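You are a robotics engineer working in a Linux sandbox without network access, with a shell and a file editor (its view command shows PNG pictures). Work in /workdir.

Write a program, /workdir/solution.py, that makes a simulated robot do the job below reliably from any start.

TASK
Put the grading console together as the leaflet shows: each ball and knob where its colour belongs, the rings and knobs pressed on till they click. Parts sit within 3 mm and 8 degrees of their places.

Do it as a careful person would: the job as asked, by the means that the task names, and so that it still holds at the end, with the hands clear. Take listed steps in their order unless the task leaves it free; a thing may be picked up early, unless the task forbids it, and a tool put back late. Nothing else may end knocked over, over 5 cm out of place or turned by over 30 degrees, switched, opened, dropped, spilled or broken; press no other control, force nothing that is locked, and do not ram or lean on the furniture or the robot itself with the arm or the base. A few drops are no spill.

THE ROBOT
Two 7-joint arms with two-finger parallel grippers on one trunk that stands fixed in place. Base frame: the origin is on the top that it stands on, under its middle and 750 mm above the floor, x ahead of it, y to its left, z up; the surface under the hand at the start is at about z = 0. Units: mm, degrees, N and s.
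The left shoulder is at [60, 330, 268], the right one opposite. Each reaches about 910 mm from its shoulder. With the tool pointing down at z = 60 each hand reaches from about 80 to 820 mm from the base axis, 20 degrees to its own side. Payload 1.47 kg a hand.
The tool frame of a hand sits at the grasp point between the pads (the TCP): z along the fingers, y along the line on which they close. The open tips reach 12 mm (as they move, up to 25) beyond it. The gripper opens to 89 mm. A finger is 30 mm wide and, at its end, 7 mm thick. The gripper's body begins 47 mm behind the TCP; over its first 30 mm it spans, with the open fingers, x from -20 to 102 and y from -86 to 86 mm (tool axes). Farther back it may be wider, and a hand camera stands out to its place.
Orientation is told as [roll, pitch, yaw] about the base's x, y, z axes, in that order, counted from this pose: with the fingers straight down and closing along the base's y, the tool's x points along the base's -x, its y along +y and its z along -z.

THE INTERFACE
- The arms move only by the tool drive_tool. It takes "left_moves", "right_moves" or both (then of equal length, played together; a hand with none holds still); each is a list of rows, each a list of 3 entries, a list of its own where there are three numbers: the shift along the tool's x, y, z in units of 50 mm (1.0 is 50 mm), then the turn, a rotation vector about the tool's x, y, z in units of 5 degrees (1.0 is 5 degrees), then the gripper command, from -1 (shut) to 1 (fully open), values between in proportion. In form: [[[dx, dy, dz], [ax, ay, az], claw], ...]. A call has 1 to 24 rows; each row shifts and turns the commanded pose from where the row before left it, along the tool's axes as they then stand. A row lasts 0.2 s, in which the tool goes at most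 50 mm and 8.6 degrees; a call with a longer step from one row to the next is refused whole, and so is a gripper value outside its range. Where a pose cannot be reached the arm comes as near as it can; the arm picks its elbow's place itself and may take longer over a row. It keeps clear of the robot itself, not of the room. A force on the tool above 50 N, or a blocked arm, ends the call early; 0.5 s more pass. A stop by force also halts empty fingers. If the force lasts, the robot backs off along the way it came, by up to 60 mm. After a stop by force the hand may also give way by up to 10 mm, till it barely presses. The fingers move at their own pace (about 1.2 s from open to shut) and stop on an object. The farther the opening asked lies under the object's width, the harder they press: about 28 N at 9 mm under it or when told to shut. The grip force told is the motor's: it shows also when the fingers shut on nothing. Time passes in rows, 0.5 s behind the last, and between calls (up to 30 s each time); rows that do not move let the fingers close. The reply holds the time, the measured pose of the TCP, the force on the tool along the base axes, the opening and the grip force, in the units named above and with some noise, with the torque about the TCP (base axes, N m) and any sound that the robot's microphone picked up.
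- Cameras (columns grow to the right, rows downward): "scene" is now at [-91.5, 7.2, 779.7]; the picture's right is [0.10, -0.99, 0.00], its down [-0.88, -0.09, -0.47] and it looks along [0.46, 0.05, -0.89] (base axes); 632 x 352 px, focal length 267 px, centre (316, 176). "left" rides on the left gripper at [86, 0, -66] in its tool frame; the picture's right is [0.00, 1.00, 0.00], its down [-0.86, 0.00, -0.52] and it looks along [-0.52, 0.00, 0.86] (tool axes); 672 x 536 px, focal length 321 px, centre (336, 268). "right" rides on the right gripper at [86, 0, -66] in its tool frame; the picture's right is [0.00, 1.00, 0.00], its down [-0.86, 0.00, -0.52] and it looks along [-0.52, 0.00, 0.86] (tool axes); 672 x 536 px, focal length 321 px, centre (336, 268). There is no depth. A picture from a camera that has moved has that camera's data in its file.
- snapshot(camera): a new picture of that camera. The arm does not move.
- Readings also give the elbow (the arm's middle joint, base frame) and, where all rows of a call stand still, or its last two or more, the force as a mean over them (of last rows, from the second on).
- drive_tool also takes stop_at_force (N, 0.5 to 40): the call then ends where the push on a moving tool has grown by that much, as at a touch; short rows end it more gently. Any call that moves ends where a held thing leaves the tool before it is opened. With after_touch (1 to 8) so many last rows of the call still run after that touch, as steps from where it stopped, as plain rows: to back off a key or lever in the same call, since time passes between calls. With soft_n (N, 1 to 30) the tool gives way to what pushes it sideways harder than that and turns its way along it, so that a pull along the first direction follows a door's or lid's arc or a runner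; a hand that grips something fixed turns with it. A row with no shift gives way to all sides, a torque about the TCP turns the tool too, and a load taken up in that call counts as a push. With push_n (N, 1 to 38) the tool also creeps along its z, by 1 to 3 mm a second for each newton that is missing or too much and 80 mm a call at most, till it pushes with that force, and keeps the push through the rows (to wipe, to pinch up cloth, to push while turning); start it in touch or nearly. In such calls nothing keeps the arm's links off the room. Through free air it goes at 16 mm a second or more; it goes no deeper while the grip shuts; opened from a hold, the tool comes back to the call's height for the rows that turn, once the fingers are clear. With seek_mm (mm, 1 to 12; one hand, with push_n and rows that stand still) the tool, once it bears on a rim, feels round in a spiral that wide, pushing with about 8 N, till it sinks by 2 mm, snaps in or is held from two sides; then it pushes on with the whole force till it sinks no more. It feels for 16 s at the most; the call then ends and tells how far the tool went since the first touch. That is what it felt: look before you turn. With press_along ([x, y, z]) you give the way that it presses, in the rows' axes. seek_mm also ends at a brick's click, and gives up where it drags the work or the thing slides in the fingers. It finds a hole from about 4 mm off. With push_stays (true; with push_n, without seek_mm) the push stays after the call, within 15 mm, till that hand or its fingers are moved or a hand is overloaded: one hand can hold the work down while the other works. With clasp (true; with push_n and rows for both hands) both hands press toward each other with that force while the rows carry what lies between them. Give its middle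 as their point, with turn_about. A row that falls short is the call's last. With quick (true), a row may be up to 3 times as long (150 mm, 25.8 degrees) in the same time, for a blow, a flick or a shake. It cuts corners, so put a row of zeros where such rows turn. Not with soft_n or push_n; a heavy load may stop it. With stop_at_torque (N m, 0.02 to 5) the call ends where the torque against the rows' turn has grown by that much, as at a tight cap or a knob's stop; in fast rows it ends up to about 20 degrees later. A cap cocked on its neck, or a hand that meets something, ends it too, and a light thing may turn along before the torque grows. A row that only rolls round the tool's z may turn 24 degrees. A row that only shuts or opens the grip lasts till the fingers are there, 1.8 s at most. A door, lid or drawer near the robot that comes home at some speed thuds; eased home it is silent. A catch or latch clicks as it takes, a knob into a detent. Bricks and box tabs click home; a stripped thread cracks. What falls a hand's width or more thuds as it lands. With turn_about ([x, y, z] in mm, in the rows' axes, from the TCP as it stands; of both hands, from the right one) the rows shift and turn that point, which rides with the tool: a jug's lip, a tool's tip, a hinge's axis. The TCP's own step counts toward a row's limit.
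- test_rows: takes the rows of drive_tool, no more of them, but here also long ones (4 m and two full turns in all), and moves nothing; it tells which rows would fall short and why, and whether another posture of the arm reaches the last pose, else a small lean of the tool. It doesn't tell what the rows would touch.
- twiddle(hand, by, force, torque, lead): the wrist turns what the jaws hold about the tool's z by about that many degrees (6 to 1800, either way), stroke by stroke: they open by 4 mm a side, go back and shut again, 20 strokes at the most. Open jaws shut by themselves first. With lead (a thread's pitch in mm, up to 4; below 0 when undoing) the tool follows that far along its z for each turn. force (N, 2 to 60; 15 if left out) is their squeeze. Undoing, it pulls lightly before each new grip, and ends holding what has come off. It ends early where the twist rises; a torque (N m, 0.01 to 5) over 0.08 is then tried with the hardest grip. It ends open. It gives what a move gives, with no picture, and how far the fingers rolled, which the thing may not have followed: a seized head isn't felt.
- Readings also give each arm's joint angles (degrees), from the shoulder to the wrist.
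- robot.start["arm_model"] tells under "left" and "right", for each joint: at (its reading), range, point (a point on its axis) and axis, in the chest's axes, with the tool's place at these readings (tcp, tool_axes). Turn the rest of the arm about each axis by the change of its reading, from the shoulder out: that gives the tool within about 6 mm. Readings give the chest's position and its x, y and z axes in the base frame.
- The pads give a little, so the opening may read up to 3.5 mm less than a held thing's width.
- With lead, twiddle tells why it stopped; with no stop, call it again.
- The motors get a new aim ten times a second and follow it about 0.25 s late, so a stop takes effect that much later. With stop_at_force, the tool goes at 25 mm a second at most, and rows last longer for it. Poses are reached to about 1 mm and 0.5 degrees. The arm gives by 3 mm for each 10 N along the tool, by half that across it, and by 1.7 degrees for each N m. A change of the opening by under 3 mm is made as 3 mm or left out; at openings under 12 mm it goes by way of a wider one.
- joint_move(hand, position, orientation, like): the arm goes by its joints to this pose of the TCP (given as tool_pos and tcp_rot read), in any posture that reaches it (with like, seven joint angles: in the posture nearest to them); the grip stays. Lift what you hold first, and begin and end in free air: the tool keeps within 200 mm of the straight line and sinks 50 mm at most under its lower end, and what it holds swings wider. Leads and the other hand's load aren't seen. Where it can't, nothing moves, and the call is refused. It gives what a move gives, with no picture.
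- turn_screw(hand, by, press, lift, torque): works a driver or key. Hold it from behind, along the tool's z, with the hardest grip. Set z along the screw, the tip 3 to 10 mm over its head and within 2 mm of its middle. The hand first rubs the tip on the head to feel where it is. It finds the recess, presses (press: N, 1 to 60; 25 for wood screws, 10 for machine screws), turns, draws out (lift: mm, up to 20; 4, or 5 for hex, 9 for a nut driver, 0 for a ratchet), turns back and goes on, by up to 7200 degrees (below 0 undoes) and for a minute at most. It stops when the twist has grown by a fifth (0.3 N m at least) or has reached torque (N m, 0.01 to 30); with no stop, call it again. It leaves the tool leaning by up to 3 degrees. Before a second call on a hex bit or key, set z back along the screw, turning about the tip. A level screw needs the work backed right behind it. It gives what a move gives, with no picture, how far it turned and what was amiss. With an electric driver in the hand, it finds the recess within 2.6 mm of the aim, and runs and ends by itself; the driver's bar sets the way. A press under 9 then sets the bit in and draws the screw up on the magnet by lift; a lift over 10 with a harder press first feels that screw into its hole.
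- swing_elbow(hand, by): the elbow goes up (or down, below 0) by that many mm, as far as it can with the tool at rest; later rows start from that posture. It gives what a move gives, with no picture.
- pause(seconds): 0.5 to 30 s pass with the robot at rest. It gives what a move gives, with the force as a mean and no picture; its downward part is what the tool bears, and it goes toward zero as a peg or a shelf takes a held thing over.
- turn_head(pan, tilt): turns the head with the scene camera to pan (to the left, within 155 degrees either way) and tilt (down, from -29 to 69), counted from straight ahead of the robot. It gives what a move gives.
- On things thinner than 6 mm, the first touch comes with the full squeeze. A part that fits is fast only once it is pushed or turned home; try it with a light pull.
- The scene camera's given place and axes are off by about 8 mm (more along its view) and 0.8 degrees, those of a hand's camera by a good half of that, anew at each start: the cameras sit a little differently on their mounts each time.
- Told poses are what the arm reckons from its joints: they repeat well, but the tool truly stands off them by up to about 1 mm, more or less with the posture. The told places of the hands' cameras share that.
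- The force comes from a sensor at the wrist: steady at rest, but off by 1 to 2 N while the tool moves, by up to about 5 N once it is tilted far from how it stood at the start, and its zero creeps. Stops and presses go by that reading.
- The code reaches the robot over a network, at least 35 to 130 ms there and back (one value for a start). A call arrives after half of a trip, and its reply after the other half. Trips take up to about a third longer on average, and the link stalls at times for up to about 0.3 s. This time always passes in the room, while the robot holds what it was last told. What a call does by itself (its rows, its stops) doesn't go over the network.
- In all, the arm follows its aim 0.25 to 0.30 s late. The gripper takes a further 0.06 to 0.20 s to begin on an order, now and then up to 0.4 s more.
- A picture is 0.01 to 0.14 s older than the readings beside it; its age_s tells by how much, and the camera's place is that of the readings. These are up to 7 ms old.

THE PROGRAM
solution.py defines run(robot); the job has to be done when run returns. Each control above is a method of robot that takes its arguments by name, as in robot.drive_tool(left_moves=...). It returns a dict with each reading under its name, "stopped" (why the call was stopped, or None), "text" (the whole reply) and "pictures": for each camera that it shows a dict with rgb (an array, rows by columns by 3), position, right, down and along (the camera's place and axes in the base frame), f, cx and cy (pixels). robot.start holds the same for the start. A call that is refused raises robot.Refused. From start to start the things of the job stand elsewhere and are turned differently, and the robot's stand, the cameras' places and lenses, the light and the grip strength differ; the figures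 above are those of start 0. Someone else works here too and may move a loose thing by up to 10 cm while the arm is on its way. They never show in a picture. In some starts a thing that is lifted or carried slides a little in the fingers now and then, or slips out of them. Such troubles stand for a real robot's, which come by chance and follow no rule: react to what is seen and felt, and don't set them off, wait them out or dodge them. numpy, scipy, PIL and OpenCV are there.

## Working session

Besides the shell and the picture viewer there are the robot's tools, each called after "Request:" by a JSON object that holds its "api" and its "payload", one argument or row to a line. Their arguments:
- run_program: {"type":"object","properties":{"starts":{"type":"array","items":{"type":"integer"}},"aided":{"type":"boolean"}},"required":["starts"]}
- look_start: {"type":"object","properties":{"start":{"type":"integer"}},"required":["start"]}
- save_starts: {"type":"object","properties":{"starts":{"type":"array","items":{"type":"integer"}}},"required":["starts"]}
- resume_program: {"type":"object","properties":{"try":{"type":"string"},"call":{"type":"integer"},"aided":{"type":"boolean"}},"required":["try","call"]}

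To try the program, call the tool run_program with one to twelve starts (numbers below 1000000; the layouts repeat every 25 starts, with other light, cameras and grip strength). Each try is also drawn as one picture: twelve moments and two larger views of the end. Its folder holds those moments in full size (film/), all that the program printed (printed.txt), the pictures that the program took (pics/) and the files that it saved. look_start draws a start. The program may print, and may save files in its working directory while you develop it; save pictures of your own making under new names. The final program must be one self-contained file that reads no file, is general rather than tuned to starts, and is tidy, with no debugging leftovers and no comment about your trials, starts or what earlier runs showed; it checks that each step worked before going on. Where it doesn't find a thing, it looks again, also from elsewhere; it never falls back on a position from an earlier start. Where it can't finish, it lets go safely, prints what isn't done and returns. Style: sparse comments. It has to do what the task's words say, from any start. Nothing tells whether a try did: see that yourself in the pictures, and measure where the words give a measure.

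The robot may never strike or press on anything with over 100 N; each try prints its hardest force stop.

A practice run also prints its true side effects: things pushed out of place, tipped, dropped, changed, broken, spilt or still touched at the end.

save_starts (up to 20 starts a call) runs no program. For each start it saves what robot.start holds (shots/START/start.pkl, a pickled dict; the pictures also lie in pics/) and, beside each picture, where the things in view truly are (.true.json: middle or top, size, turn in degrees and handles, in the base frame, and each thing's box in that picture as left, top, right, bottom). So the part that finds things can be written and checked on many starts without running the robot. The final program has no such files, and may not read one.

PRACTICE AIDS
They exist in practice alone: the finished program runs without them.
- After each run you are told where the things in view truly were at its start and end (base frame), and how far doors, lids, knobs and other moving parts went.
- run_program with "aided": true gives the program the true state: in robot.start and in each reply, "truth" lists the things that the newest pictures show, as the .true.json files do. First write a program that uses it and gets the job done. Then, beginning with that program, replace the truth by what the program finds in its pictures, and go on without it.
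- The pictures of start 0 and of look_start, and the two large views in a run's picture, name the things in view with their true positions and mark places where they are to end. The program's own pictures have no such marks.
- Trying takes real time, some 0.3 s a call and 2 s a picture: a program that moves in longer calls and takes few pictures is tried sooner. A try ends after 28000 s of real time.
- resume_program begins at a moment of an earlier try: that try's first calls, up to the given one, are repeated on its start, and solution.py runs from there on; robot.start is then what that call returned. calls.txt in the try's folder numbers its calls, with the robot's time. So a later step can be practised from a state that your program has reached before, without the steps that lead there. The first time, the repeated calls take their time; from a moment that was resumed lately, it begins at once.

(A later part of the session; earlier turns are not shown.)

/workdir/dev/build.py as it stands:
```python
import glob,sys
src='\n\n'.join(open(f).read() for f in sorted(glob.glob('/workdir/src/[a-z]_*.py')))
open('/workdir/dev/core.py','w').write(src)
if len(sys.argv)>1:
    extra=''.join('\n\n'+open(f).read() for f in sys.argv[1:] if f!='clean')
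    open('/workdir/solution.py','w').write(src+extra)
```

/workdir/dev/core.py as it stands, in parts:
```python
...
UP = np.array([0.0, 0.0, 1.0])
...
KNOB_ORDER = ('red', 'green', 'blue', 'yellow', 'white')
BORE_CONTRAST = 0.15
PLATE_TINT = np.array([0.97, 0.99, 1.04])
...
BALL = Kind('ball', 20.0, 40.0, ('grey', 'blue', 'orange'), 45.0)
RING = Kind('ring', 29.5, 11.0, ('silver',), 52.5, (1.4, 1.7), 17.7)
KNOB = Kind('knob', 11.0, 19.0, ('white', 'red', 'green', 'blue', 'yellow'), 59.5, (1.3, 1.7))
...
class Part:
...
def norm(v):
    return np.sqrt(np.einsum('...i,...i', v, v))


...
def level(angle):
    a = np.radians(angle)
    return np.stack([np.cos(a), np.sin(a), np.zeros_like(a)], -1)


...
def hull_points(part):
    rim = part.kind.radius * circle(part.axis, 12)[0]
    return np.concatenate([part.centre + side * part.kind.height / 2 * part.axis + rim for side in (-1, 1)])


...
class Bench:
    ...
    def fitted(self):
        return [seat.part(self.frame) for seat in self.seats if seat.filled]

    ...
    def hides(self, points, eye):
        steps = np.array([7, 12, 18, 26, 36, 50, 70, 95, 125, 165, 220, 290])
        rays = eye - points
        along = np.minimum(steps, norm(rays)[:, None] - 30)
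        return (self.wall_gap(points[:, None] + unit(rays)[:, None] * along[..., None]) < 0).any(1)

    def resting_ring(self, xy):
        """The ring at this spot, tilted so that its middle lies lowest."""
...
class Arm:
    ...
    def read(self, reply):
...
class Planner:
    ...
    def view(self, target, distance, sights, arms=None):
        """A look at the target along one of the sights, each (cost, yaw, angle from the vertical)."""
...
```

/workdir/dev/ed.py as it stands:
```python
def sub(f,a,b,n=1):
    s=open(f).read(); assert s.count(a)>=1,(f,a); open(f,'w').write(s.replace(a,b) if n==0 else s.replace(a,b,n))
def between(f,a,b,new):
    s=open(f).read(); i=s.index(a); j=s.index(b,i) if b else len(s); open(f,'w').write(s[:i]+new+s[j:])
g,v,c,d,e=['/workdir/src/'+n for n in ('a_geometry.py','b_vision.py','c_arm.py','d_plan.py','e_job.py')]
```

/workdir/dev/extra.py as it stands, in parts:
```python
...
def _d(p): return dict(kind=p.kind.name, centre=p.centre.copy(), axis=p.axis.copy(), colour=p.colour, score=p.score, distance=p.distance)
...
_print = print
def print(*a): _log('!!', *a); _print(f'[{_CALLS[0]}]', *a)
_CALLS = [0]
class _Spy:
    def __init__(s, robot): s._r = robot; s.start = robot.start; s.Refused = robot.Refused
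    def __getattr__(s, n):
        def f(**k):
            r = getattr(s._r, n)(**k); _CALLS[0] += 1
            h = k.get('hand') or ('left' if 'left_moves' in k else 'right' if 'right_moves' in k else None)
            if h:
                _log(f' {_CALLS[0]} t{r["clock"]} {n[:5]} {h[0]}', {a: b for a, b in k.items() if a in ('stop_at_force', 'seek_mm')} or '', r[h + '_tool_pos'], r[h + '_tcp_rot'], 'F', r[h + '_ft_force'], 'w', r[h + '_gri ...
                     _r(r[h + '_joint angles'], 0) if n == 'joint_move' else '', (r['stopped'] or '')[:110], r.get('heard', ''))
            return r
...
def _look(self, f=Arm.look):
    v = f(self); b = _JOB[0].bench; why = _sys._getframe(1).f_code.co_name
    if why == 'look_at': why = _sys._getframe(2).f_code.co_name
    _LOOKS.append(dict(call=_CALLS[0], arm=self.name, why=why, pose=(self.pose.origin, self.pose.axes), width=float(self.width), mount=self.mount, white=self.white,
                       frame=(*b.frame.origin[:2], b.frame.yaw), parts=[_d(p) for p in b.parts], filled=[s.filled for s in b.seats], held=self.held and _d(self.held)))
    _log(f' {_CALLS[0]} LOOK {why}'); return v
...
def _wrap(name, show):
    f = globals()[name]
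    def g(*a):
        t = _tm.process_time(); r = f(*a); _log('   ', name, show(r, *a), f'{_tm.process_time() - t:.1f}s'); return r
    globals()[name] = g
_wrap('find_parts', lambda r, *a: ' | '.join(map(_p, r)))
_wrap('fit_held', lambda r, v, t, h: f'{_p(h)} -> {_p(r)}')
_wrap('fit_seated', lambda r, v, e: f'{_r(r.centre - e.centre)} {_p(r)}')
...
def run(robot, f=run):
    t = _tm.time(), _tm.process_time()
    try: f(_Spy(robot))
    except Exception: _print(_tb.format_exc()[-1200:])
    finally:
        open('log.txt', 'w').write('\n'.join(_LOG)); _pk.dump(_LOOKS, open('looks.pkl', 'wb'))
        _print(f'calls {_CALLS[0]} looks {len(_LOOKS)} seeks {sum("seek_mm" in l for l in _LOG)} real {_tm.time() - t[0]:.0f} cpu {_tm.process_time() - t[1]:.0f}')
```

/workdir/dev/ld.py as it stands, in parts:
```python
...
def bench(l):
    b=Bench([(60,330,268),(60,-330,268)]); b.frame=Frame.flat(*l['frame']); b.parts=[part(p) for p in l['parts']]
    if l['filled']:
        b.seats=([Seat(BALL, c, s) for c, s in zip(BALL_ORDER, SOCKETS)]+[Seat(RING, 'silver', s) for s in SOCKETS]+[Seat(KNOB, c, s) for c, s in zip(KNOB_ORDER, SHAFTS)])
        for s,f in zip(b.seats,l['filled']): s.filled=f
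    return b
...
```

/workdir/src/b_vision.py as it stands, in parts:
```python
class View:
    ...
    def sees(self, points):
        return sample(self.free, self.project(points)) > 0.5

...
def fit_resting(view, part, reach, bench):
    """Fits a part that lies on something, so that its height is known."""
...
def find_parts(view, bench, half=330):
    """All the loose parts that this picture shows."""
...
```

View /workdir/dev/t.png

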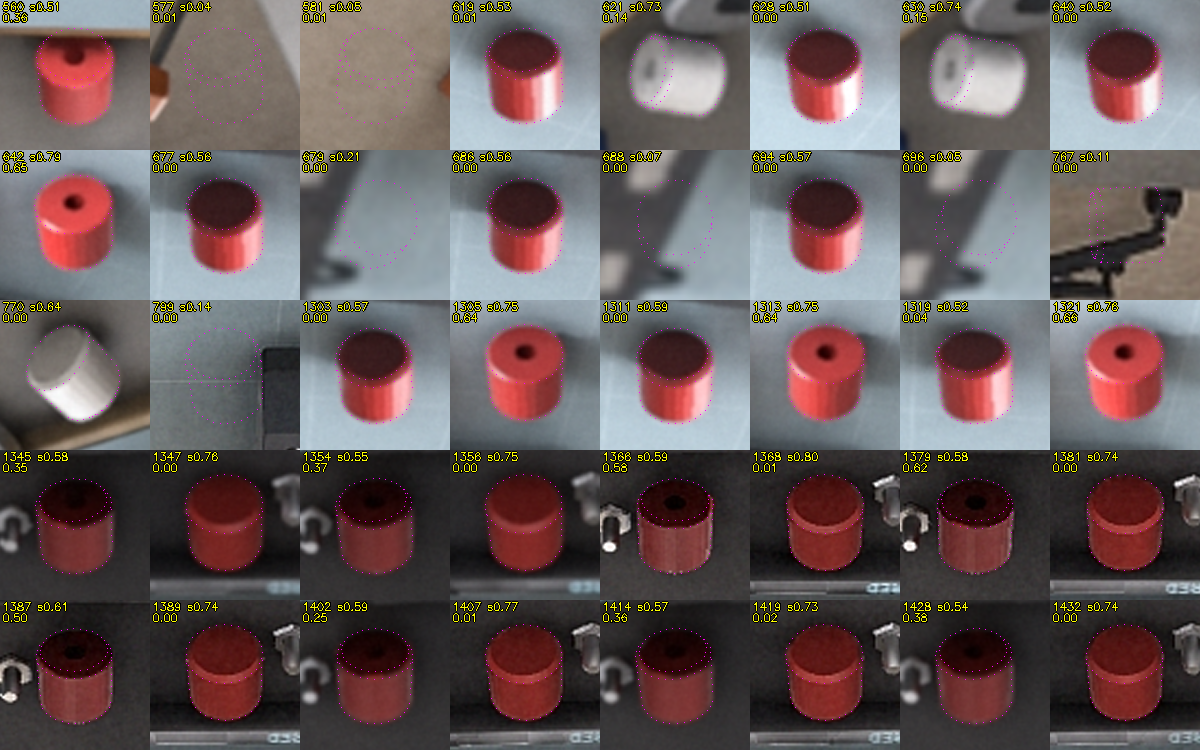

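```bash
cd /workdir; python3 - <<'E'
exec(open('/workdir/dev/ed.py').read())
sub(g,"BORE_CONTRAST = 0.15","BORE_CONTRAST = 0.09")
x='dev/extra.py'
sub(x,"_CALLS = [0]\n","_CALLS = [0]; _TRUTH = [None]; _T0 = _tm.time()\nclass _Abort(Exception): pass\n")
sub(x,"""            r = getattr(s._r, n)(**k); _CALLS[0] += 1
""","""            if _CALLS[0] > 480 or sum(l.startswith('!!') for l in _LOG) > 13: raise _Abort()
            r = getattr(s._r, n)(**k); _CALLS[0] += 1
            if n == 'snapshot': _TRUTH[0] = r.get('truth')
""")
sub(x,"held=self.held and _d(self.held)))","held=self.held and _d(self.held), truth=_TRUTH[0]))")
sub(x,"    except Exception: _print","    except _Abort: _print('ABORTED')\n    except Exception: _print")
sub(x,"_wrap('find_parts',","#AID\n_wrap('find_parts',")
open('dev/aid.py','w').write(open(x).read().replace('#AID\n','''def find_parts(view, bench):
    out = []
    T = _TRUTH[0]; T = T['things'] if isinstance(T, dict) else T
    for t in T:
        n, c = t['name'], np.array(t['centre'], float)
        if 'ring' in n:
            p = bench.resting_ring(c[:2]); p.colour = 'silver'
            if t['tilt'] < 3: p = Part(RING, c - .4 * UP, colour='silver')
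        elif 'trackball' in n: p = Part(BALL, c, colour=n.split()[0])
        elif 'knob' in n:
            p = Part(KNOB, c, colour=n.split()[0])
            if 50 < t['tilt'] < 130: p.axis = level(t['yaw'] + 90.)
            else: p.centre[2] -= .5
        else: continue
        if any(f.kind is p.kind and norm(f.centre - c) < 8 for f in bench.fitted()) or p.centre[2] > 75: continue
        if view.sees(hull_points(p)).mean() < .6 or norm(c - view.eye) > 480 or bench.hides(c[None] + 5 * UP, view.eye)[0]: continue
        q = fit_resting(view, p, 2.0, bench)
        if q.score > .35 and norm(q.centre - p.centre) < 3: p = q
        p.score = .8; p.distance = norm(c - view.eye); out.append(p)
    return out
'''))
E
python3 dev/build.py dev/aid.py
```

```text
(no output)
```

Request:
{"api": "run_program", "payload": {
  "starts": [100,101,102,104,106,112,113,116,118,120,122,124],
  "aided": true
}}

```text
start 100: the program ran to its end; ended at 526 s after 348 calls; force stops 0; side effects: none; picture: runs/010_start100/film.png
truly, at the start (base frame, mm): blue trackball middle [299.0, 293.0, 31.0], turned -171.0 degrees; grey trackball middle [236.0, 190.0, 31.0], turned 89.0 degrees; orange trackball middle [503.0, 299.0, 31.0], turned -107.0 degrees; trackball ring middle [177.0, -285.0, 12.0], turned -141.0 degrees; trackball ring middle [269.0, -324.0, 17.0], turned 89.0 degrees; trackball ring middle [432.0, -313.0, 17.0], turned -24.0 degrees; red encoder knob middle [343.0, -248.0, 21.0], turned -164.0 degrees; green encoder knob middle [454.0, 277.0, 21.0], turned 5.0 degrees; blue encoder knob middle [246.0, -207.0, 21.0], turned 80.0 degrees; yellow encoder knob middle [183.0, 9.0, 10.0], turned -90.0 degrees; white encoder knob middle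 [224.0, -132.0, 21.0], turned -88.0 degrees; grading console leaflet middle [616.0, -20.0, 144.0], turned -90.0 degrees; grading console body middle [360.0, -20.0, 36.0], turned -90.0 degrees; grading console kit board middle [455.0, -20.0, 8.0], turned -90.0 degrees
truly, at the end (base frame, mm): blue trackball middle [330.0, 88.0, 45.0], turned -172.0 degrees; grey trackball middle [330.0, -20.0, 45.0], turned 74.0 degrees; orange trackball middle [330.0, -128.0, 45.0], turned -166.0 degrees; trackball ring middle [330.0, 88.0, 53.0], turned 105.0 degrees; trackball ring middle [330.0, -20.0, 53.0], turned -122.0 degrees; trackball ring middle [330.0, -128.0, 53.0], turned -24.0 degrees; red encoder knob middle [403.0, 108.0, 60.0], turned 152.0 degrees; green encoder knob middle [403.0, 44.0, 60.0], turned -37.0 degrees; blue encoder knob middle [403.0, -20.0, 60.0], turned 96.0 degrees; yellow encoder knob middle [403.0, -84.0, 60.0], turned 88.0 degrees; white encoder knob middle [403.0, -148.0, 60.0], turned -75.0 degrees
[99] silver ring at y = 108 on the console: no place was found to let go of it
[111] silver ring at y = 108 on the console: no place was found to let go of it
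[121] silver ring at y = 108 on the console: no place was found to let go of it
[131] silver ring at y = 108 on the console: no place was found to let go of it
[143] silver ring at y = 108 on the console: no place was found to let go of it
[155] silver ring at y = 108 on the console: no place was found to let go of it
[164] silver ring at y = 108 on the console: no hand can get there
[171] silver ring at y = 0 on the console: it is not where it was
[173] silver ring at y = 0 on the console: it is not where it was
[177] silver ring at y = 0 on the console: it is not where it was
[178] silver ring at y = 0 on the console: joint_move was refused: it found no way there; nothing moved
[178] silver ring at y = 0 on the console: joint_move was refused: it found no way there; nothing moved
[346] The console is put together.
calls 346 looks 84 seeks 0 real 1603 cpu 25

start 101: the program ran to its end; ended at 451 s after 283 calls; force stops 0; side effects: none; picture: runs/010_start101/film.png
truly, at the start (base frame, mm): blue trackball middle [512.0, 253.0, 31.0], turned -166.0 degrees; grey trackball middle [205.0, 200.0, 31.0], turned 59.0 degrees; orange trackball middle [337.0, 184.0, 31.0], turned 1.0 degrees; trackball ring middle [207.0, -337.0, 17.0], turned -109.0 degrees; trackball ring middle [320.0, -352.0, 17.0], turned -113.0 degrees; trackball ring middle [430.0, -323.0, 17.0], turned -112.0 degrees; red encoder knob middle [159.0, -177.0, 11.0], turned -84.0 degrees; green encoder knob middle [304.0, 298.0, 21.0], turned 83.0 degrees; blue encoder knob middle [293.0, -230.0, 21.0], turned 146.0 degrees; yellow encoder knob middle [156.0, -214.0, 10.0], turned 100.0 degrees; white encoder knob middle [154.0, -46.0, 10.0], turned 177.0 degrees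; grading console leaflet middle [616.0, -20.0, 144.0], turned -90.0 degrees; grading console body middle [360.0, -20.0, 36.0], turned -90.0 degrees; grading console kit board middle [455.0, -20.0, 8.0], turned -90.0 degrees
truly, at the end (base frame, mm): blue trackball middle [330.0, 89.0, 45.0], turned -78.0 degrees; grey trackball middle [330.0, -20.0, 45.0], turned 60.0 degrees; orange trackball middle [331.0, -128.0, 45.0], turned -73.0 degrees; trackball ring middle [330.0, -128.0, 53.0], turned -65.0 degrees; trackball ring middle [330.0, -20.0, 53.0], turned -54.0 degrees; trackball ring middle [330.0, 88.0, 53.0], turned -171.0 degrees; red encoder knob middle [403.0, 108.0, 60.0], turned 178.0 degrees; green encoder knob middle [403.0, 44.0, 60.0], turned 38.0 degrees; blue encoder knob middle [403.0, -20.0, 60.0], turned -167.0 degrees; yellow encoder knob middle [403.0, -84.0, 60.0], turned -157.0 degrees; white encoder knob middle [403.0, -148.0, 60.0], turned 154.0 degrees
[149] red knob at y = 128 on the console: the fingers did not close on it
[283] The console is put together.
calls 283 looks 56 seeks 1 real 1233 cpu 22

start 102: the program ran to its end; ended at 645 s after 454 calls; force stops 0; side effects: grading ring3 is still touched; picture: runs/010_start102/film.png
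truly, at the start (base frame, mm): blue trackball middle [434.0, 303.0, 31.0], turned -99.0 degrees; grey trackball middle [508.0, 317.0, 31.0], turned -141.0 degrees; orange trackball middle [490.0, 226.0, 31.0], turned -3.0 degrees; trackball ring middle [185.0, -224.0, 14.0], turned 54.0 degrees; trackball ring middle [360.0, -260.0, 17.0], turned -131.0 degrees; trackball ring middle [469.0, -370.0, 14.0], turned -12.0 degrees; red encoder knob middle [179.0, -301.0, 11.0], turned -87.0 degrees; green encoder knob middle [483.0, -6.0, 21.0], turned -29.0 degrees; blue encoder knob middle [151.0, -86.0, 10.0], turned -130.0 degrees; yellow encoder knob middle [237.0, -95.0, 21.0], turned -17.0 degrees; white encoder knob middle [164.0, -159.0, 11.0], turned 96.0 degrees; grading console body middle [360.0, -20.0, 36.0], turned -90.0 degrees; grading console kit board middle [455.0, -20.0, 8.0], turned -90.0 degrees; grading console leaflet middle [616.0, -20.0, 144.0], turned -90.0 degrees
truly, at the end (base frame, mm): blue trackball middle [330.0, 88.0, 45.0], turned -94.0 degrees; grey trackball middle [330.0, -20.0, 45.0], turned 158.0 degrees; orange trackball middle [330.0, -129.0, 45.0], turned -51.0 degrees; trackball ring middle [330.0, 88.0, 53.0], turned -171.0 degrees; trackball ring middle [330.0, -20.0, 53.0], turned -87.0 degrees; trackball ring middle [325.0, -128.0, 95.0], turned 67.0 degrees; red encoder knob middle [403.0, 108.0, 60.0], turned -113.0 degrees; green encoder knob middle [403.0, 44.0, 60.0], turned -24.0 degrees; blue encoder knob middle [403.0, -20.0, 60.0], turned -72.0 degrees; yellow encoder knob middle [403.0, -84.0, 60.0], turned -1.0 degrees; white encoder knob middle [403.0, -148.0, 60.0], turned 73.0 degrees; grading console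 body middle [360.0, -20.0, 36.0], turned -90.0 degrees; grading console kit board middle [455.0, -20.0, 8.0], turned -90.0 degrees; grading console leaflet middle [616.0, -20.0, 144.0], turned -90.0 degrees
[128] silver ring at y = -108 on the console: it slipped out of the fingers
[142] silver ring at y = -108 on the console: it did not slide onto its seat
[147] silver ring at y = -108 on the console: it did not slide onto its seat
[160] silver ring at y = -108 on the console: it slipped out of the fingers
[164] silver ring at y = -108 on the console: it is not where it was
[166] silver ring at y = -108 on the console: it is not where it was
[168] silver ring at y = -108 on the console: it is not where it was
[246] green knob at y = 64 on the console: it is not on its seat
[283] blue knob at y = 0 on the console: it is not on its seat
[300] blue knob at y = 0 on the console: it is not on its seat
[414] silver ring at y = -108 on the console: it did not slide onto its seat
[427] silver ring at y = -108 on the console: no place was found to let go of it
[441] silver ring at y = -108 on the console: no place was found to let go of it
[454] silver ring at y = -108 on the console: no place was found to let go of it
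ABORTED
calls 454 looks 102 seeks 6 real 1892 cpu 37

start 104: the program ran to its end; ended at 436 s after 282 calls; force stops 0; side effects: none; picture: runs/010_start104/film.png
truly, at the start (base frame, mm): blue trackball middle [202.0, 10.0, 31.0], turned 28.0 degrees; grey trackball middle [303.0, 71.0, 31.0], turned -57.0 degrees; orange trackball middle [379.0, 116.0, 31.0], turned -29.0 degrees; trackball ring middle [121.0, -521.0, 6.0], turned 116.0 degrees; trackball ring middle [312.0, -475.0, 17.0], turned -90.0 degrees; trackball ring middle [436.0, -545.0, 17.0], turned -145.0 degrees; red encoder knob middle [222.0, -460.0, 21.0], turned 163.0 degrees; green encoder knob middle [295.0, -16.0, 21.0], turned -86.0 degrees; blue encoder knob middle [367.0, -588.0, 11.0], turned 11.0 degrees; yellow encoder knob middle [180.0, -166.0, 10.0], turned -37.0 degrees; white encoder knob middle [473.0, -234.0, 21.0], turned -174.0 degrees; grading console leaflet middle [616.0, -220.0, 144.0], turned -90.0 degrees; grading console body middle [360.0, -220.0, 36.0], turned -90.0 degrees; grading console kit board middle [455.0, -220.0, 8.0], turned -90.0 degrees
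truly, at the end (base frame, mm): blue trackball middle [330.0, -112.0, 45.0], turned -13.0 degrees; grey trackball middle [330.0, -220.0, 45.0], turned -73.0 degrees; orange trackball middle [330.0, -328.0, 45.0], turned -75.0 degrees; trackball ring middle [330.0, -328.0, 53.0], turned -169.0 degrees; trackball ring middle [330.0, -112.0, 53.0], turned -45.0 degrees; trackball ring middle [330.0, -220.0, 53.0], turned -75.0 degrees; red encoder knob middle [403.0, -92.0, 60.0], turned -17.0 degrees; green encoder knob middle [403.0, -156.0, 60.0], turned -25.0 degrees; blue encoder knob middle [403.0, -220.0, 60.0], turned 126.0 degrees; yellow encoder knob middle [403.0, -284.0, 60.0], turned -52.0 degrees; white encoder knob middle [403.0, -348.0, 60.0], turned 173.0 degrees; grading console body middle [360.0, -220.0, 36.0], turned -90.0 degrees
[142] red knob at y = 128 on the console: the hand met something on its way down
[194] blue knob at y = 0 on the console: joint_move was refused: it found no way there; nothing moved
[194] blue knob at y = 0 on the console: joint_move was refused: it found no way there; nothing moved
[280] The console is put together.
calls 280 looks 56 seeks 2 real 1212 cpu 23

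start 106: the program ran to its end; ended at 457 s after 288 calls; force stops 0; side effects: none; picture: runs/010_start106/film.png
truly, at the start (base frame, mm): blue trackball middle [429.0, 307.0, 31.0], turned 91.0 degrees; grey trackball middle [223.0, 407.0, 31.0], turned -36.0 degrees; orange trackball middle [219.0, 244.0, 31.0], turned 46.0 degrees; trackball ring middle [104.0, -36.0, 6.0], turned -30.0 degrees; trackball ring middle [295.0, -206.0, 17.0], turned -82.0 degrees; trackball ring middle [454.0, -275.0, 13.0], turned -54.0 degrees; red encoder knob middle [166.0, 34.0, 11.0], turned 89.0 degrees; green encoder knob middle [494.0, 368.0, 21.0], turned -147.0 degrees; blue encoder knob middle [479.0, 106.0, 21.0], turned 76.0 degrees; yellow encoder knob middle [434.0, -128.0, 21.0], turned -142.0 degrees; white encoder knob middle [148.0, -122.0, 10.0], turned -102.0 degrees; grading console body middle [360.0, 80.0, 36.0], turned -90.0 degrees; grading console leaflet middle [616.0, 80.0, 144.0], turned -90.0 degrees; grading console kit board middle [455.0, 80.0, 8.0], turned -90.0 degrees
truly, at the end (base frame, mm): blue trackball middle [330.0, 188.0, 45.0], turned 90.0 degrees; grey trackball middle [330.0, 80.0, 45.0], turned -96.0 degrees; orange trackball middle [330.0, -28.0, 45.0], turned 18.0 degrees; trackball ring middle [330.0, 188.0, 53.0], turned 76.0 degrees; trackball ring middle [330.0, 80.0, 53.0], turned -50.0 degrees; trackball ring middle [330.0, -28.0, 53.0], turned -145.0 degrees; red encoder knob middle [403.0, 208.0, 60.0], turned 21.0 degrees; green encoder knob middle [403.0, 144.0, 60.0], turned -116.0 degrees; blue encoder knob middle [403.0, 80.0, 60.0], turned 74.0 degrees; yellow encoder knob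 middle [403.0, 16.0, 60.0], turned 159.0 degrees; white encoder knob middle [403.0, -48.0, 60.0], turned -45.0 degrees
[288] The console is put together.
calls 288 looks 57 seeks 3 real 1349 cpu 25

start 112: the program ran to its end; ended at 478 s after 306 calls; force stops 0; side effects: none; picture: runs/010_start112/film.png
truly, at the start (base frame, mm): blue trackball middle [199.0, 462.0, 31.0], turned -132.0 degrees; grey trackball middle [460.0, 397.0, 31.0], turned -137.0 degrees; orange trackball middle [293.0, 441.0, 31.0], turned 147.0 degrees; trackball ring middle [120.0, 17.0, 6.0], turned 23.0 degrees; trackball ring middle [131.0, -87.0, 6.0], turned 88.0 degrees; trackball ring middle [424.0, -209.0, 6.0], turned 55.0 degrees; red encoder knob middle [259.0, -175.0, 10.0], turned 32.0 degrees; green encoder knob middle [333.0, 505.0, 21.0], turned 136.0 degrees; blue encoder knob middle [164.0, 110.0, 11.0], turned -83.0 degrees; yellow encoder knob middle [362.0, -81.0, 21.0], turned 162.0 degrees; white encoder knob middle [179.0, 206.0, 10.0], turned -155.0 degrees; grading console body middle [360.0, 180.0, 36.0], turned -90.0 degrees; grading console leaflet middle [616.0, 180.0, 144.0], turned -90.0 degrees; grading console kit board middle [455.0, 180.0, 8.0], turned -90.0 degrees
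truly, at the end (base frame, mm): blue trackball middle [330.0, 288.0, 45.0], turned 79.0 degrees; grey trackball middle [330.0, 180.0, 45.0], turned -167.0 degrees; orange trackball middle [330.0, 72.0, 45.0], turned 88.0 degrees; trackball ring middle [330.0, 288.0, 53.0], turned 171.0 degrees; trackball ring middle [330.0, 180.0, 53.0], turned 149.0 degrees; trackball ring middle [330.0, 72.0, 53.0], turned 65.0 degrees; red encoder knob middle [403.0, 308.0, 60.0], turned 107.0 degrees; green encoder knob middle [403.0, 244.0, 60.0], turned 121.0 degrees; blue encoder knob middle [403.0, 180.0, 60.0], turned -32.0 degrees; yellow encoder knob middle [403.0, 116.0, 60.0], turned -165.0 degrees; white encoder knob middle [403.0, 52.0, 60.0], turned -155.0 degrees; tripod pan bar middle [131.0, -912.0, 366.0], turned to 0.0 degrees (shut -30.0, open 30.0)
truly, parts that move: tripod pan bar turns from -30 (shut) to 30 (open) degrees: 0 at the start, 0 to 0 on the way, 0 at the end
[195] blue knob at y = 0 on the console: the fingers did not close on it
[306] The console is put together.
calls 306 looks 63 seeks 1 real 1317 cpu 24

start 113: the program ran to its end; ended at 496 s after 318 calls; force stops 0; side effects: none; picture: runs/010_start113/film.png
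truly, at the start (base frame, mm): blue trackball middle [457.0, 288.0, 31.0], turned -176.0 degrees; grey trackball middle [460.0, 406.0, 31.0], turned 54.0 degrees; orange trackball middle [228.0, 385.0, 31.0], turned -95.0 degrees; trackball ring middle [375.0, -277.0, 12.0], turned -36.0 degrees; trackball ring middle [182.0, -235.0, 13.0], turned 113.0 degrees; trackball ring middle [341.0, -159.0, 17.0], turned -117.0 degrees; red encoder knob middle [145.0, 90.0, 10.0], turned -47.0 degrees; green encoder knob middle [166.0, 222.0, 11.0], turned 79.0 degrees; blue encoder knob middle [140.0, -102.0, 10.0], turned 35.0 degrees; yellow encoder knob middle [249.0, -161.0, 21.0], turned -51.0 degrees; white encoder knob middle [196.0, -35.0, 21.0], turned 47.0 degrees; grading console body middle [360.0, 80.0, 36.0], turned -90.0 degrees; grading console leaflet middle [616.0, 80.0, 144.0], turned -90.0 degrees; grading console kit board middle [455.0, 80.0, 8.0], turned -90.0 degrees
truly, at the end (base frame, mm): blue trackball middle [330.0, 188.0, 45.0], turned -115.0 degrees; grey trackball middle [330.0, 80.0, 45.0], turned -5.0 degrees; orange trackball middle [330.0, -28.0, 45.0], turned -168.0 degrees; trackball ring middle [330.0, -28.0, 53.0], turned 40.0 degrees; trackball ring middle [330.0, 80.0, 53.0], turned -109.0 degrees; trackball ring middle [330.0, 188.0, 53.0], turned -76.0 degrees; red encoder knob middle [403.0, 208.0, 60.0], turned 58.0 degrees; green encoder knob middle [403.0, 144.0, 60.0], turned 24.0 degrees; blue encoder knob middle [403.0, 80.0, 60.0], turned 19.0 degrees; yellow encoder knob middle [403.0, 16.0, 60.0], turned -15.0 degrees; white encoder knob middle [403.0, -48.0, 60.0], turned 32.0 degrees
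[85] silver ring at y = 108 on the console: the fingers did not close on it
[255] yellow knob at y = -64 on the console: it slipped out of the fingers
[318] The console is put together.
calls 318 looks 65 seeks 2 real 1418 cpu 25

start 116: the program ran to its end; ended at 173 s after 121 calls; force stops 0; side effects: none; picture: runs/010_start116/film.png
truly, at the start (base frame, mm): blue trackball middle [150.0, 203.0, 31.0], turned -178.0 degrees; grey trackball middle [329.0, 279.0, 31.0], turned -173.0 degrees; orange trackball middle [148.0, 121.0, 31.0], turned 77.0 degrees; trackball ring middle [390.0, -372.0, 13.0], turned -165.0 degrees; trackball ring middle [119.0, -243.0, 11.0], turned -98.0 degrees; red encoder knob middle [208.0, -255.0, 21.0], turned 134.0 degrees; green encoder knob middle [432.0, 283.0, 21.0], turned -173.0 degrees; yellow encoder knob middle [94.0, -61.0, 10.0], turned 155.0 degrees; white encoder knob middle [120.0, -125.0, 10.0], turned 71.0 degrees; grading console leaflet middle [566.0, -20.0, 144.0], turned -90.0 degrees; grading console kit board middle [405.0, -20.0, 8.0], turned -90.0 degrees; grading console body middle [310.0, -20.0, 36.0], turned -90.0 degrees
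truly, at the end (base frame, mm): blue trackball middle [280.0, 88.0, 45.0], turned 49.0 degrees; grey trackball middle [280.0, -20.0, 45.0], turned 167.0 degrees; orange trackball middle [280.0, -128.0, 45.0], turned 92.0 degrees; trackball ring middle [390.0, -372.0, 13.0], turned -165.0 degrees; trackball ring middle [119.0, -243.0, 11.0], turned -98.0 degrees; red encoder knob middle [208.0, -255.0, 21.0], turned 134.0 degrees; blue encoder knob middle [102.0, -6.0, 10.0], turned -71.0 degrees; yellow encoder knob middle [94.0, -61.0, 10.0], turned 155.0 degrees; white encoder knob middle [120.0, -125.0, 10.0], turned 71.0 degrees; grading console body middle [310.0, -20.0, 36.0], turned -90.0 degrees; grading console kit board middle [405.0, -20.0, 8.0], turned -90.0 degrees
[84] silver ring at y = 108 on the console: there is no room to grasp it
[88] silver ring at y = 108 on the console: there is no room to grasp it
[92] silver ring at y = 108 on the console: there is no room to grasp it
[96] silver ring at y = 108 on the console: there is no room to grasp it
[100] silver ring at y = 108 on the console: there is no room to grasp it
[102] silver ring at y = 108 on the console: there is no room to grasp it
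[104] silver ring at y = 108 on the console: there is no room to grasp it
[106] silver ring at y = 0 on the console: there is no room to grasp it
[108] silver ring at y = 0 on the console: there is no room to grasp it
[110] silver ring at y = 0 on the console: there is no room to grasp it
[114] silver ring at y = 0 on the console: there is no room to grasp it
[116] silver ring at y = 0 on the console: there is no room to grasp it
[118] silver ring at y = 0 on the console: there is no room to grasp it
[120] silver ring at y = 0 on the console: there is no room to grasp it
ABORTED
calls 120 looks 41 seeks 0 real 467 cpu 13

start 118: the program ran to its end; ended at 506 s after 330 calls; force stops 0; side effects: none; picture: runs/010_start118/film.png
truly, at the start (base frame, mm): blue trackball middle [504.0, 151.0, 31.0], turned -158.0 degrees; grey trackball middle [235.0, 46.0, 31.0], turned -36.0 degrees; orange trackball middle [483.0, 217.0, 31.0], turned -153.0 degrees; trackball ring middle [232.0, -428.0, 17.0], turned 162.0 degrees; trackball ring middle [379.0, -380.0, 17.0], turned 83.0 degrees; trackball ring middle [453.0, -478.0, 12.0], turned -137.0 degrees; red encoder knob middle [153.0, -102.0, 10.0], turned -159.0 degrees; green encoder knob middle [182.0, 62.0, 11.0], turned -77.0 degrees; blue encoder knob middle [477.0, -205.0, 21.0], turned -69.0 degrees; yellow encoder knob middle [288.0, -345.0, 21.0], turned 170.0 degrees; white encoder knob middle [168.0, -273.0, 11.0], turned -79.0 degrees; grading console leaflet middle [616.0, -120.0, 144.0], turned -90.0 degrees; grading console kit board middle [455.0, -120.0, 8.0], turned -90.0 degrees; grading console body middle [360.0, -120.0, 36.0], turned -90.0 degrees
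truly, at the end (base frame, mm): blue trackball middle [330.0, -12.0, 45.0], turned -172.0 degrees; grey trackball middle [330.0, -120.0, 45.0], turned 114.0 degrees; orange trackball middle [330.0, -228.0, 45.0], turned 164.0 degrees; trackball ring middle [330.0, -120.0, 53.0], turned -136.0 degrees; trackball ring middle [330.0, -12.0, 53.0], turned 100.0 degrees; trackball ring middle [330.0, -228.0, 53.0], turned 165.0 degrees; red encoder knob middle [403.0, 8.0, 60.0], turned 113.0 degrees; green encoder knob middle [403.0, -56.0, 60.0], turned 138.0 degrees; blue encoder knob middle [403.0, -120.0, 60.0], turned -71.0 degrees; yellow encoder knob middle [403.0, -184.0, 60.0], turned -161.0 degrees; white encoder knob middle [403.0, -248.0, 60.0], turned 167.0 degrees
[160] green knob at y = 64 on the console: it no longer lies as it did
[162] green knob at y = 64 on the console: it no longer lies as it did
[164] green knob at y = 64 on the console: it no longer lies as it did
[166] green knob at y = 64 on the console: it no longer lies as it did
[168] green knob at y = 64 on the console: it no longer lies as it did
[170] green knob at y = 64 on the console: it no longer lies as it did
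[172] green knob at y = 64 on the console: it no longer lies as it did
[274] green knob at y = 64 on the console: it no longer lies as it did
[276] green knob at y = 64 on the console: it no longer lies as it did
[278] green knob at y = 64 on the console: it no longer lies as it did
[280] green knob at y = 64 on the console: it no longer lies as it did
[282] green knob at y = 64 on the console: it no longer lies as it did
[284] green knob at y = 64 on the console: it no longer lies as it did
[330] The console is put together.
calls 330 looks 74 seeks 1 real 1425 cpu 26

start 120: the program ran to its end; ended at 572 s after 360 calls; force stops 0; side effects: none; picture: runs/010_start120/film.png
truly, at the start (base frame, mm): blue trackball middle [453.0, 475.0, 31.0], turned -170.0 degrees; grey trackball middle [292.0, 514.0, 31.0], turned 116.0 degrees; trackball ring middle [259.0, -59.0, 17.0], turned 63.0 degrees; trackball ring middle [425.0, -216.0, 6.0], turned 6.0 degrees; trackball ring middle [431.0, -40.0, 17.0], turned 10.0 degrees; red encoder knob middle [184.0, 139.0, 10.0], turned 66.0 degrees; green encoder knob middle [371.0, 517.0, 21.0], turned -152.0 degrees; blue encoder knob middle [341.0, -156.0, 21.0], turned -73.0 degrees; yellow encoder knob middle [176.0, -110.0, 11.0], turned -92.0 degrees; white encoder knob middle [168.0, -30.0, 11.0], turned 96.0 degrees; grading console body middle [360.0, 180.0, 36.0], turned -90.0 degrees; grading console leaflet middle [616.0, 180.0, 144.0], turned -90.0 degrees; grading console kit board middle [455.0, 180.0, 8.0], turned -90.0 degrees
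truly, at the end (base frame, mm): blue trackball middle [332.0, 289.0, 45.0], turned 117.0 degrees; grey trackball middle [331.0, 181.0, 45.0], turned 55.0 degrees; orange trackball middle [331.0, 72.0, 45.0], turned 116.0 degrees; trackball ring middle [332.0, 289.0, 53.0], turned 32.0 degrees; trackball ring middle [331.0, 181.0, 53.0], turned -50.0 degrees; trackball ring middle [331.0, 73.0, 53.0], turned -46.0 degrees; red encoder knob middle [405.0, 308.0, 60.0], turned 85.0 degrees; green encoder knob middle [405.0, 244.0, 60.0], turned 167.0 degrees; blue encoder knob middle [404.0, 180.0, 60.0], turned -27.0 degrees; yellow encoder knob middle [404.0, 116.0, 60.0], turned -12.0 degrees; white encoder knob middle [404.0, 52.0, 60.0], turned 165.0 degrees; tripod pan bar middle [131.0, -912.0, 366.0], turned to 0.0 degrees (shut -30.0, open 30.0)
truly, parts that move: tripod pan bar turns from -30 (shut) to 30 (open) degrees: 0 at the start, 0 to 0 on the way, 0 at the end
[85] silver ring at y = 108 on the console: it slipped out of the fingers
[305] white knob at y = -128 on the console: it slipped out of the fingers
[333] green knob at y = 64 on the console: it is not on its seat
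[360] The console is put together.
calls 360 looks 72 seeks 4 real 1635 cpu 28

start 122: the program ran to its end; ended at 425 s after 272 calls; force stops 0; side effects: none; picture: runs/010_start122/film.png
truly, at the start (base frame, mm): blue trackball middle [331.0, 256.0, 31.0], turned -49.0 degrees; grey trackball middle [403.0, 338.0, 31.0], turned -27.0 degrees; orange trackball middle [480.0, 317.0, 31.0], turned -6.0 degrees; trackball ring middle [99.0, -78.0, 6.0], turned -112.0 degrees; trackball ring middle [317.0, -210.0, 17.0], turned 8.0 degrees; trackball ring middle [157.0, -177.0, 17.0], turned -103.0 degrees; red encoder knob middle [245.0, -266.0, 21.0], turned 179.0 degrees; green encoder knob middle [282.0, 363.0, 21.0], turned -98.0 degrees; blue encoder knob middle [121.0, 96.0, 11.0], turned 94.0 degrees; yellow encoder knob middle [219.0, -195.0, 21.0], turned 170.0 degrees; white encoder knob middle [82.0, 81.0, 10.0], turned -62.0 degrees; grading console leaflet middle [566.0, 30.0, 144.0], turned -90.0 degrees; grading console body middle [310.0, 30.0, 36.0], turned -90.0 degrees; grading console kit board middle [405.0, 30.0, 8.0], turned -90.0 degrees
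truly, at the end (base frame, mm): blue trackball middle [280.0, 138.0, 45.0], turned 116.0 degrees; grey trackball middle [280.0, 30.0, 45.0], turned -72.0 degrees; orange trackball middle [280.0, -78.0, 45.0], turned -50.0 degrees; trackball ring middle [280.0, 138.0, 53.0], turned 81.0 degrees; trackball ring middle [280.0, 30.0, 53.0], turned -80.0 degrees; trackball ring middle [280.0, -78.0, 53.0], turned -117.0 degrees; red encoder knob middle [353.0, 158.0, 60.0], turned -147.0 degrees; green encoder knob middle [353.0, 94.0, 60.0], turned -143.0 degrees; blue encoder knob middle [353.0, 30.0, 60.0], turned 164.0 degrees; yellow encoder knob middle [353.0, -34.0, 60.0], turned 155.0 degrees; white encoder knob middle [353.0, -98.0, 60.0], turned 89.0 degrees
[272] The console is put together.
calls 272 looks 52 seeks 1 real 1233 cpu 24

start 124: the program ran to its end; ended at 487 s after 308 calls; force stops 0; side effects: none; picture: runs/010_start124/film.png
truly, at the start (base frame, mm): blue trackball middle [285.0, 320.0, 31.0], turned -108.0 degrees; grey trackball middle [355.0, 310.0, 31.0], turned -147.0 degrees; orange trackball middle [504.0, 250.0, 31.0], turned -7.0 degrees; trackball ring middle [171.0, -32.0, 12.0], turned -83.0 degrees; trackball ring middle [348.0, -255.0, 17.0], turned -120.0 degrees; trackball ring middle [304.0, -425.0, 6.0], turned -106.0 degrees; red encoder knob middle [475.0, -123.0, 21.0], turned -72.0 degrees; green encoder knob middle [306.0, 228.0, 21.0], turned 67.0 degrees; blue encoder knob middle [165.0, -243.0, 11.0], turned 79.0 degrees; yellow encoder knob middle [257.0, -216.0, 21.0], turned 169.0 degrees; white encoder knob middle [199.0, -190.0, 21.0], turned -36.0 degrees; grading console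 body middle [360.0, -20.0, 36.0], turned -90.0 degrees; grading console leaflet middle [616.0, -20.0, 144.0], turned -90.0 degrees; grading console kit board middle [455.0, -20.0, 8.0], turned -90.0 degrees
truly, at the end (base frame, mm): blue trackball middle [330.0, 89.0, 45.0], turned -89.0 degrees; grey trackball middle [330.0, -20.0, 45.0], turned 153.0 degrees; orange trackball middle [330.0, -128.0, 45.0], turned -51.0 degrees; trackball ring middle [330.0, 88.0, 53.0], turned 106.0 degrees; trackball ring middle [330.0, -20.0, 53.0], turned -136.0 degrees; trackball ring middle [330.0, -128.0, 53.0], turned -60.0 degrees; red encoder knob middle [403.0, 108.0, 60.0], turned -86.0 degrees; green encoder knob middle [403.0, 44.0, 60.0], turned 69.0 degrees; blue encoder knob middle [403.0, -20.0, 60.0], turned 18.0 degrees; yellow encoder knob middle [403.0, -84.0, 60.0], turned -58.0 degrees; white encoder knob middle [403.0, -148.0, 60.0], turned -52.0 degrees
[137] silver ring at y = -108 on the console: the fingers did not close on it
[308] The console is put together.
calls 308 looks 64 seeks 2 real 1452 cpu 23
```

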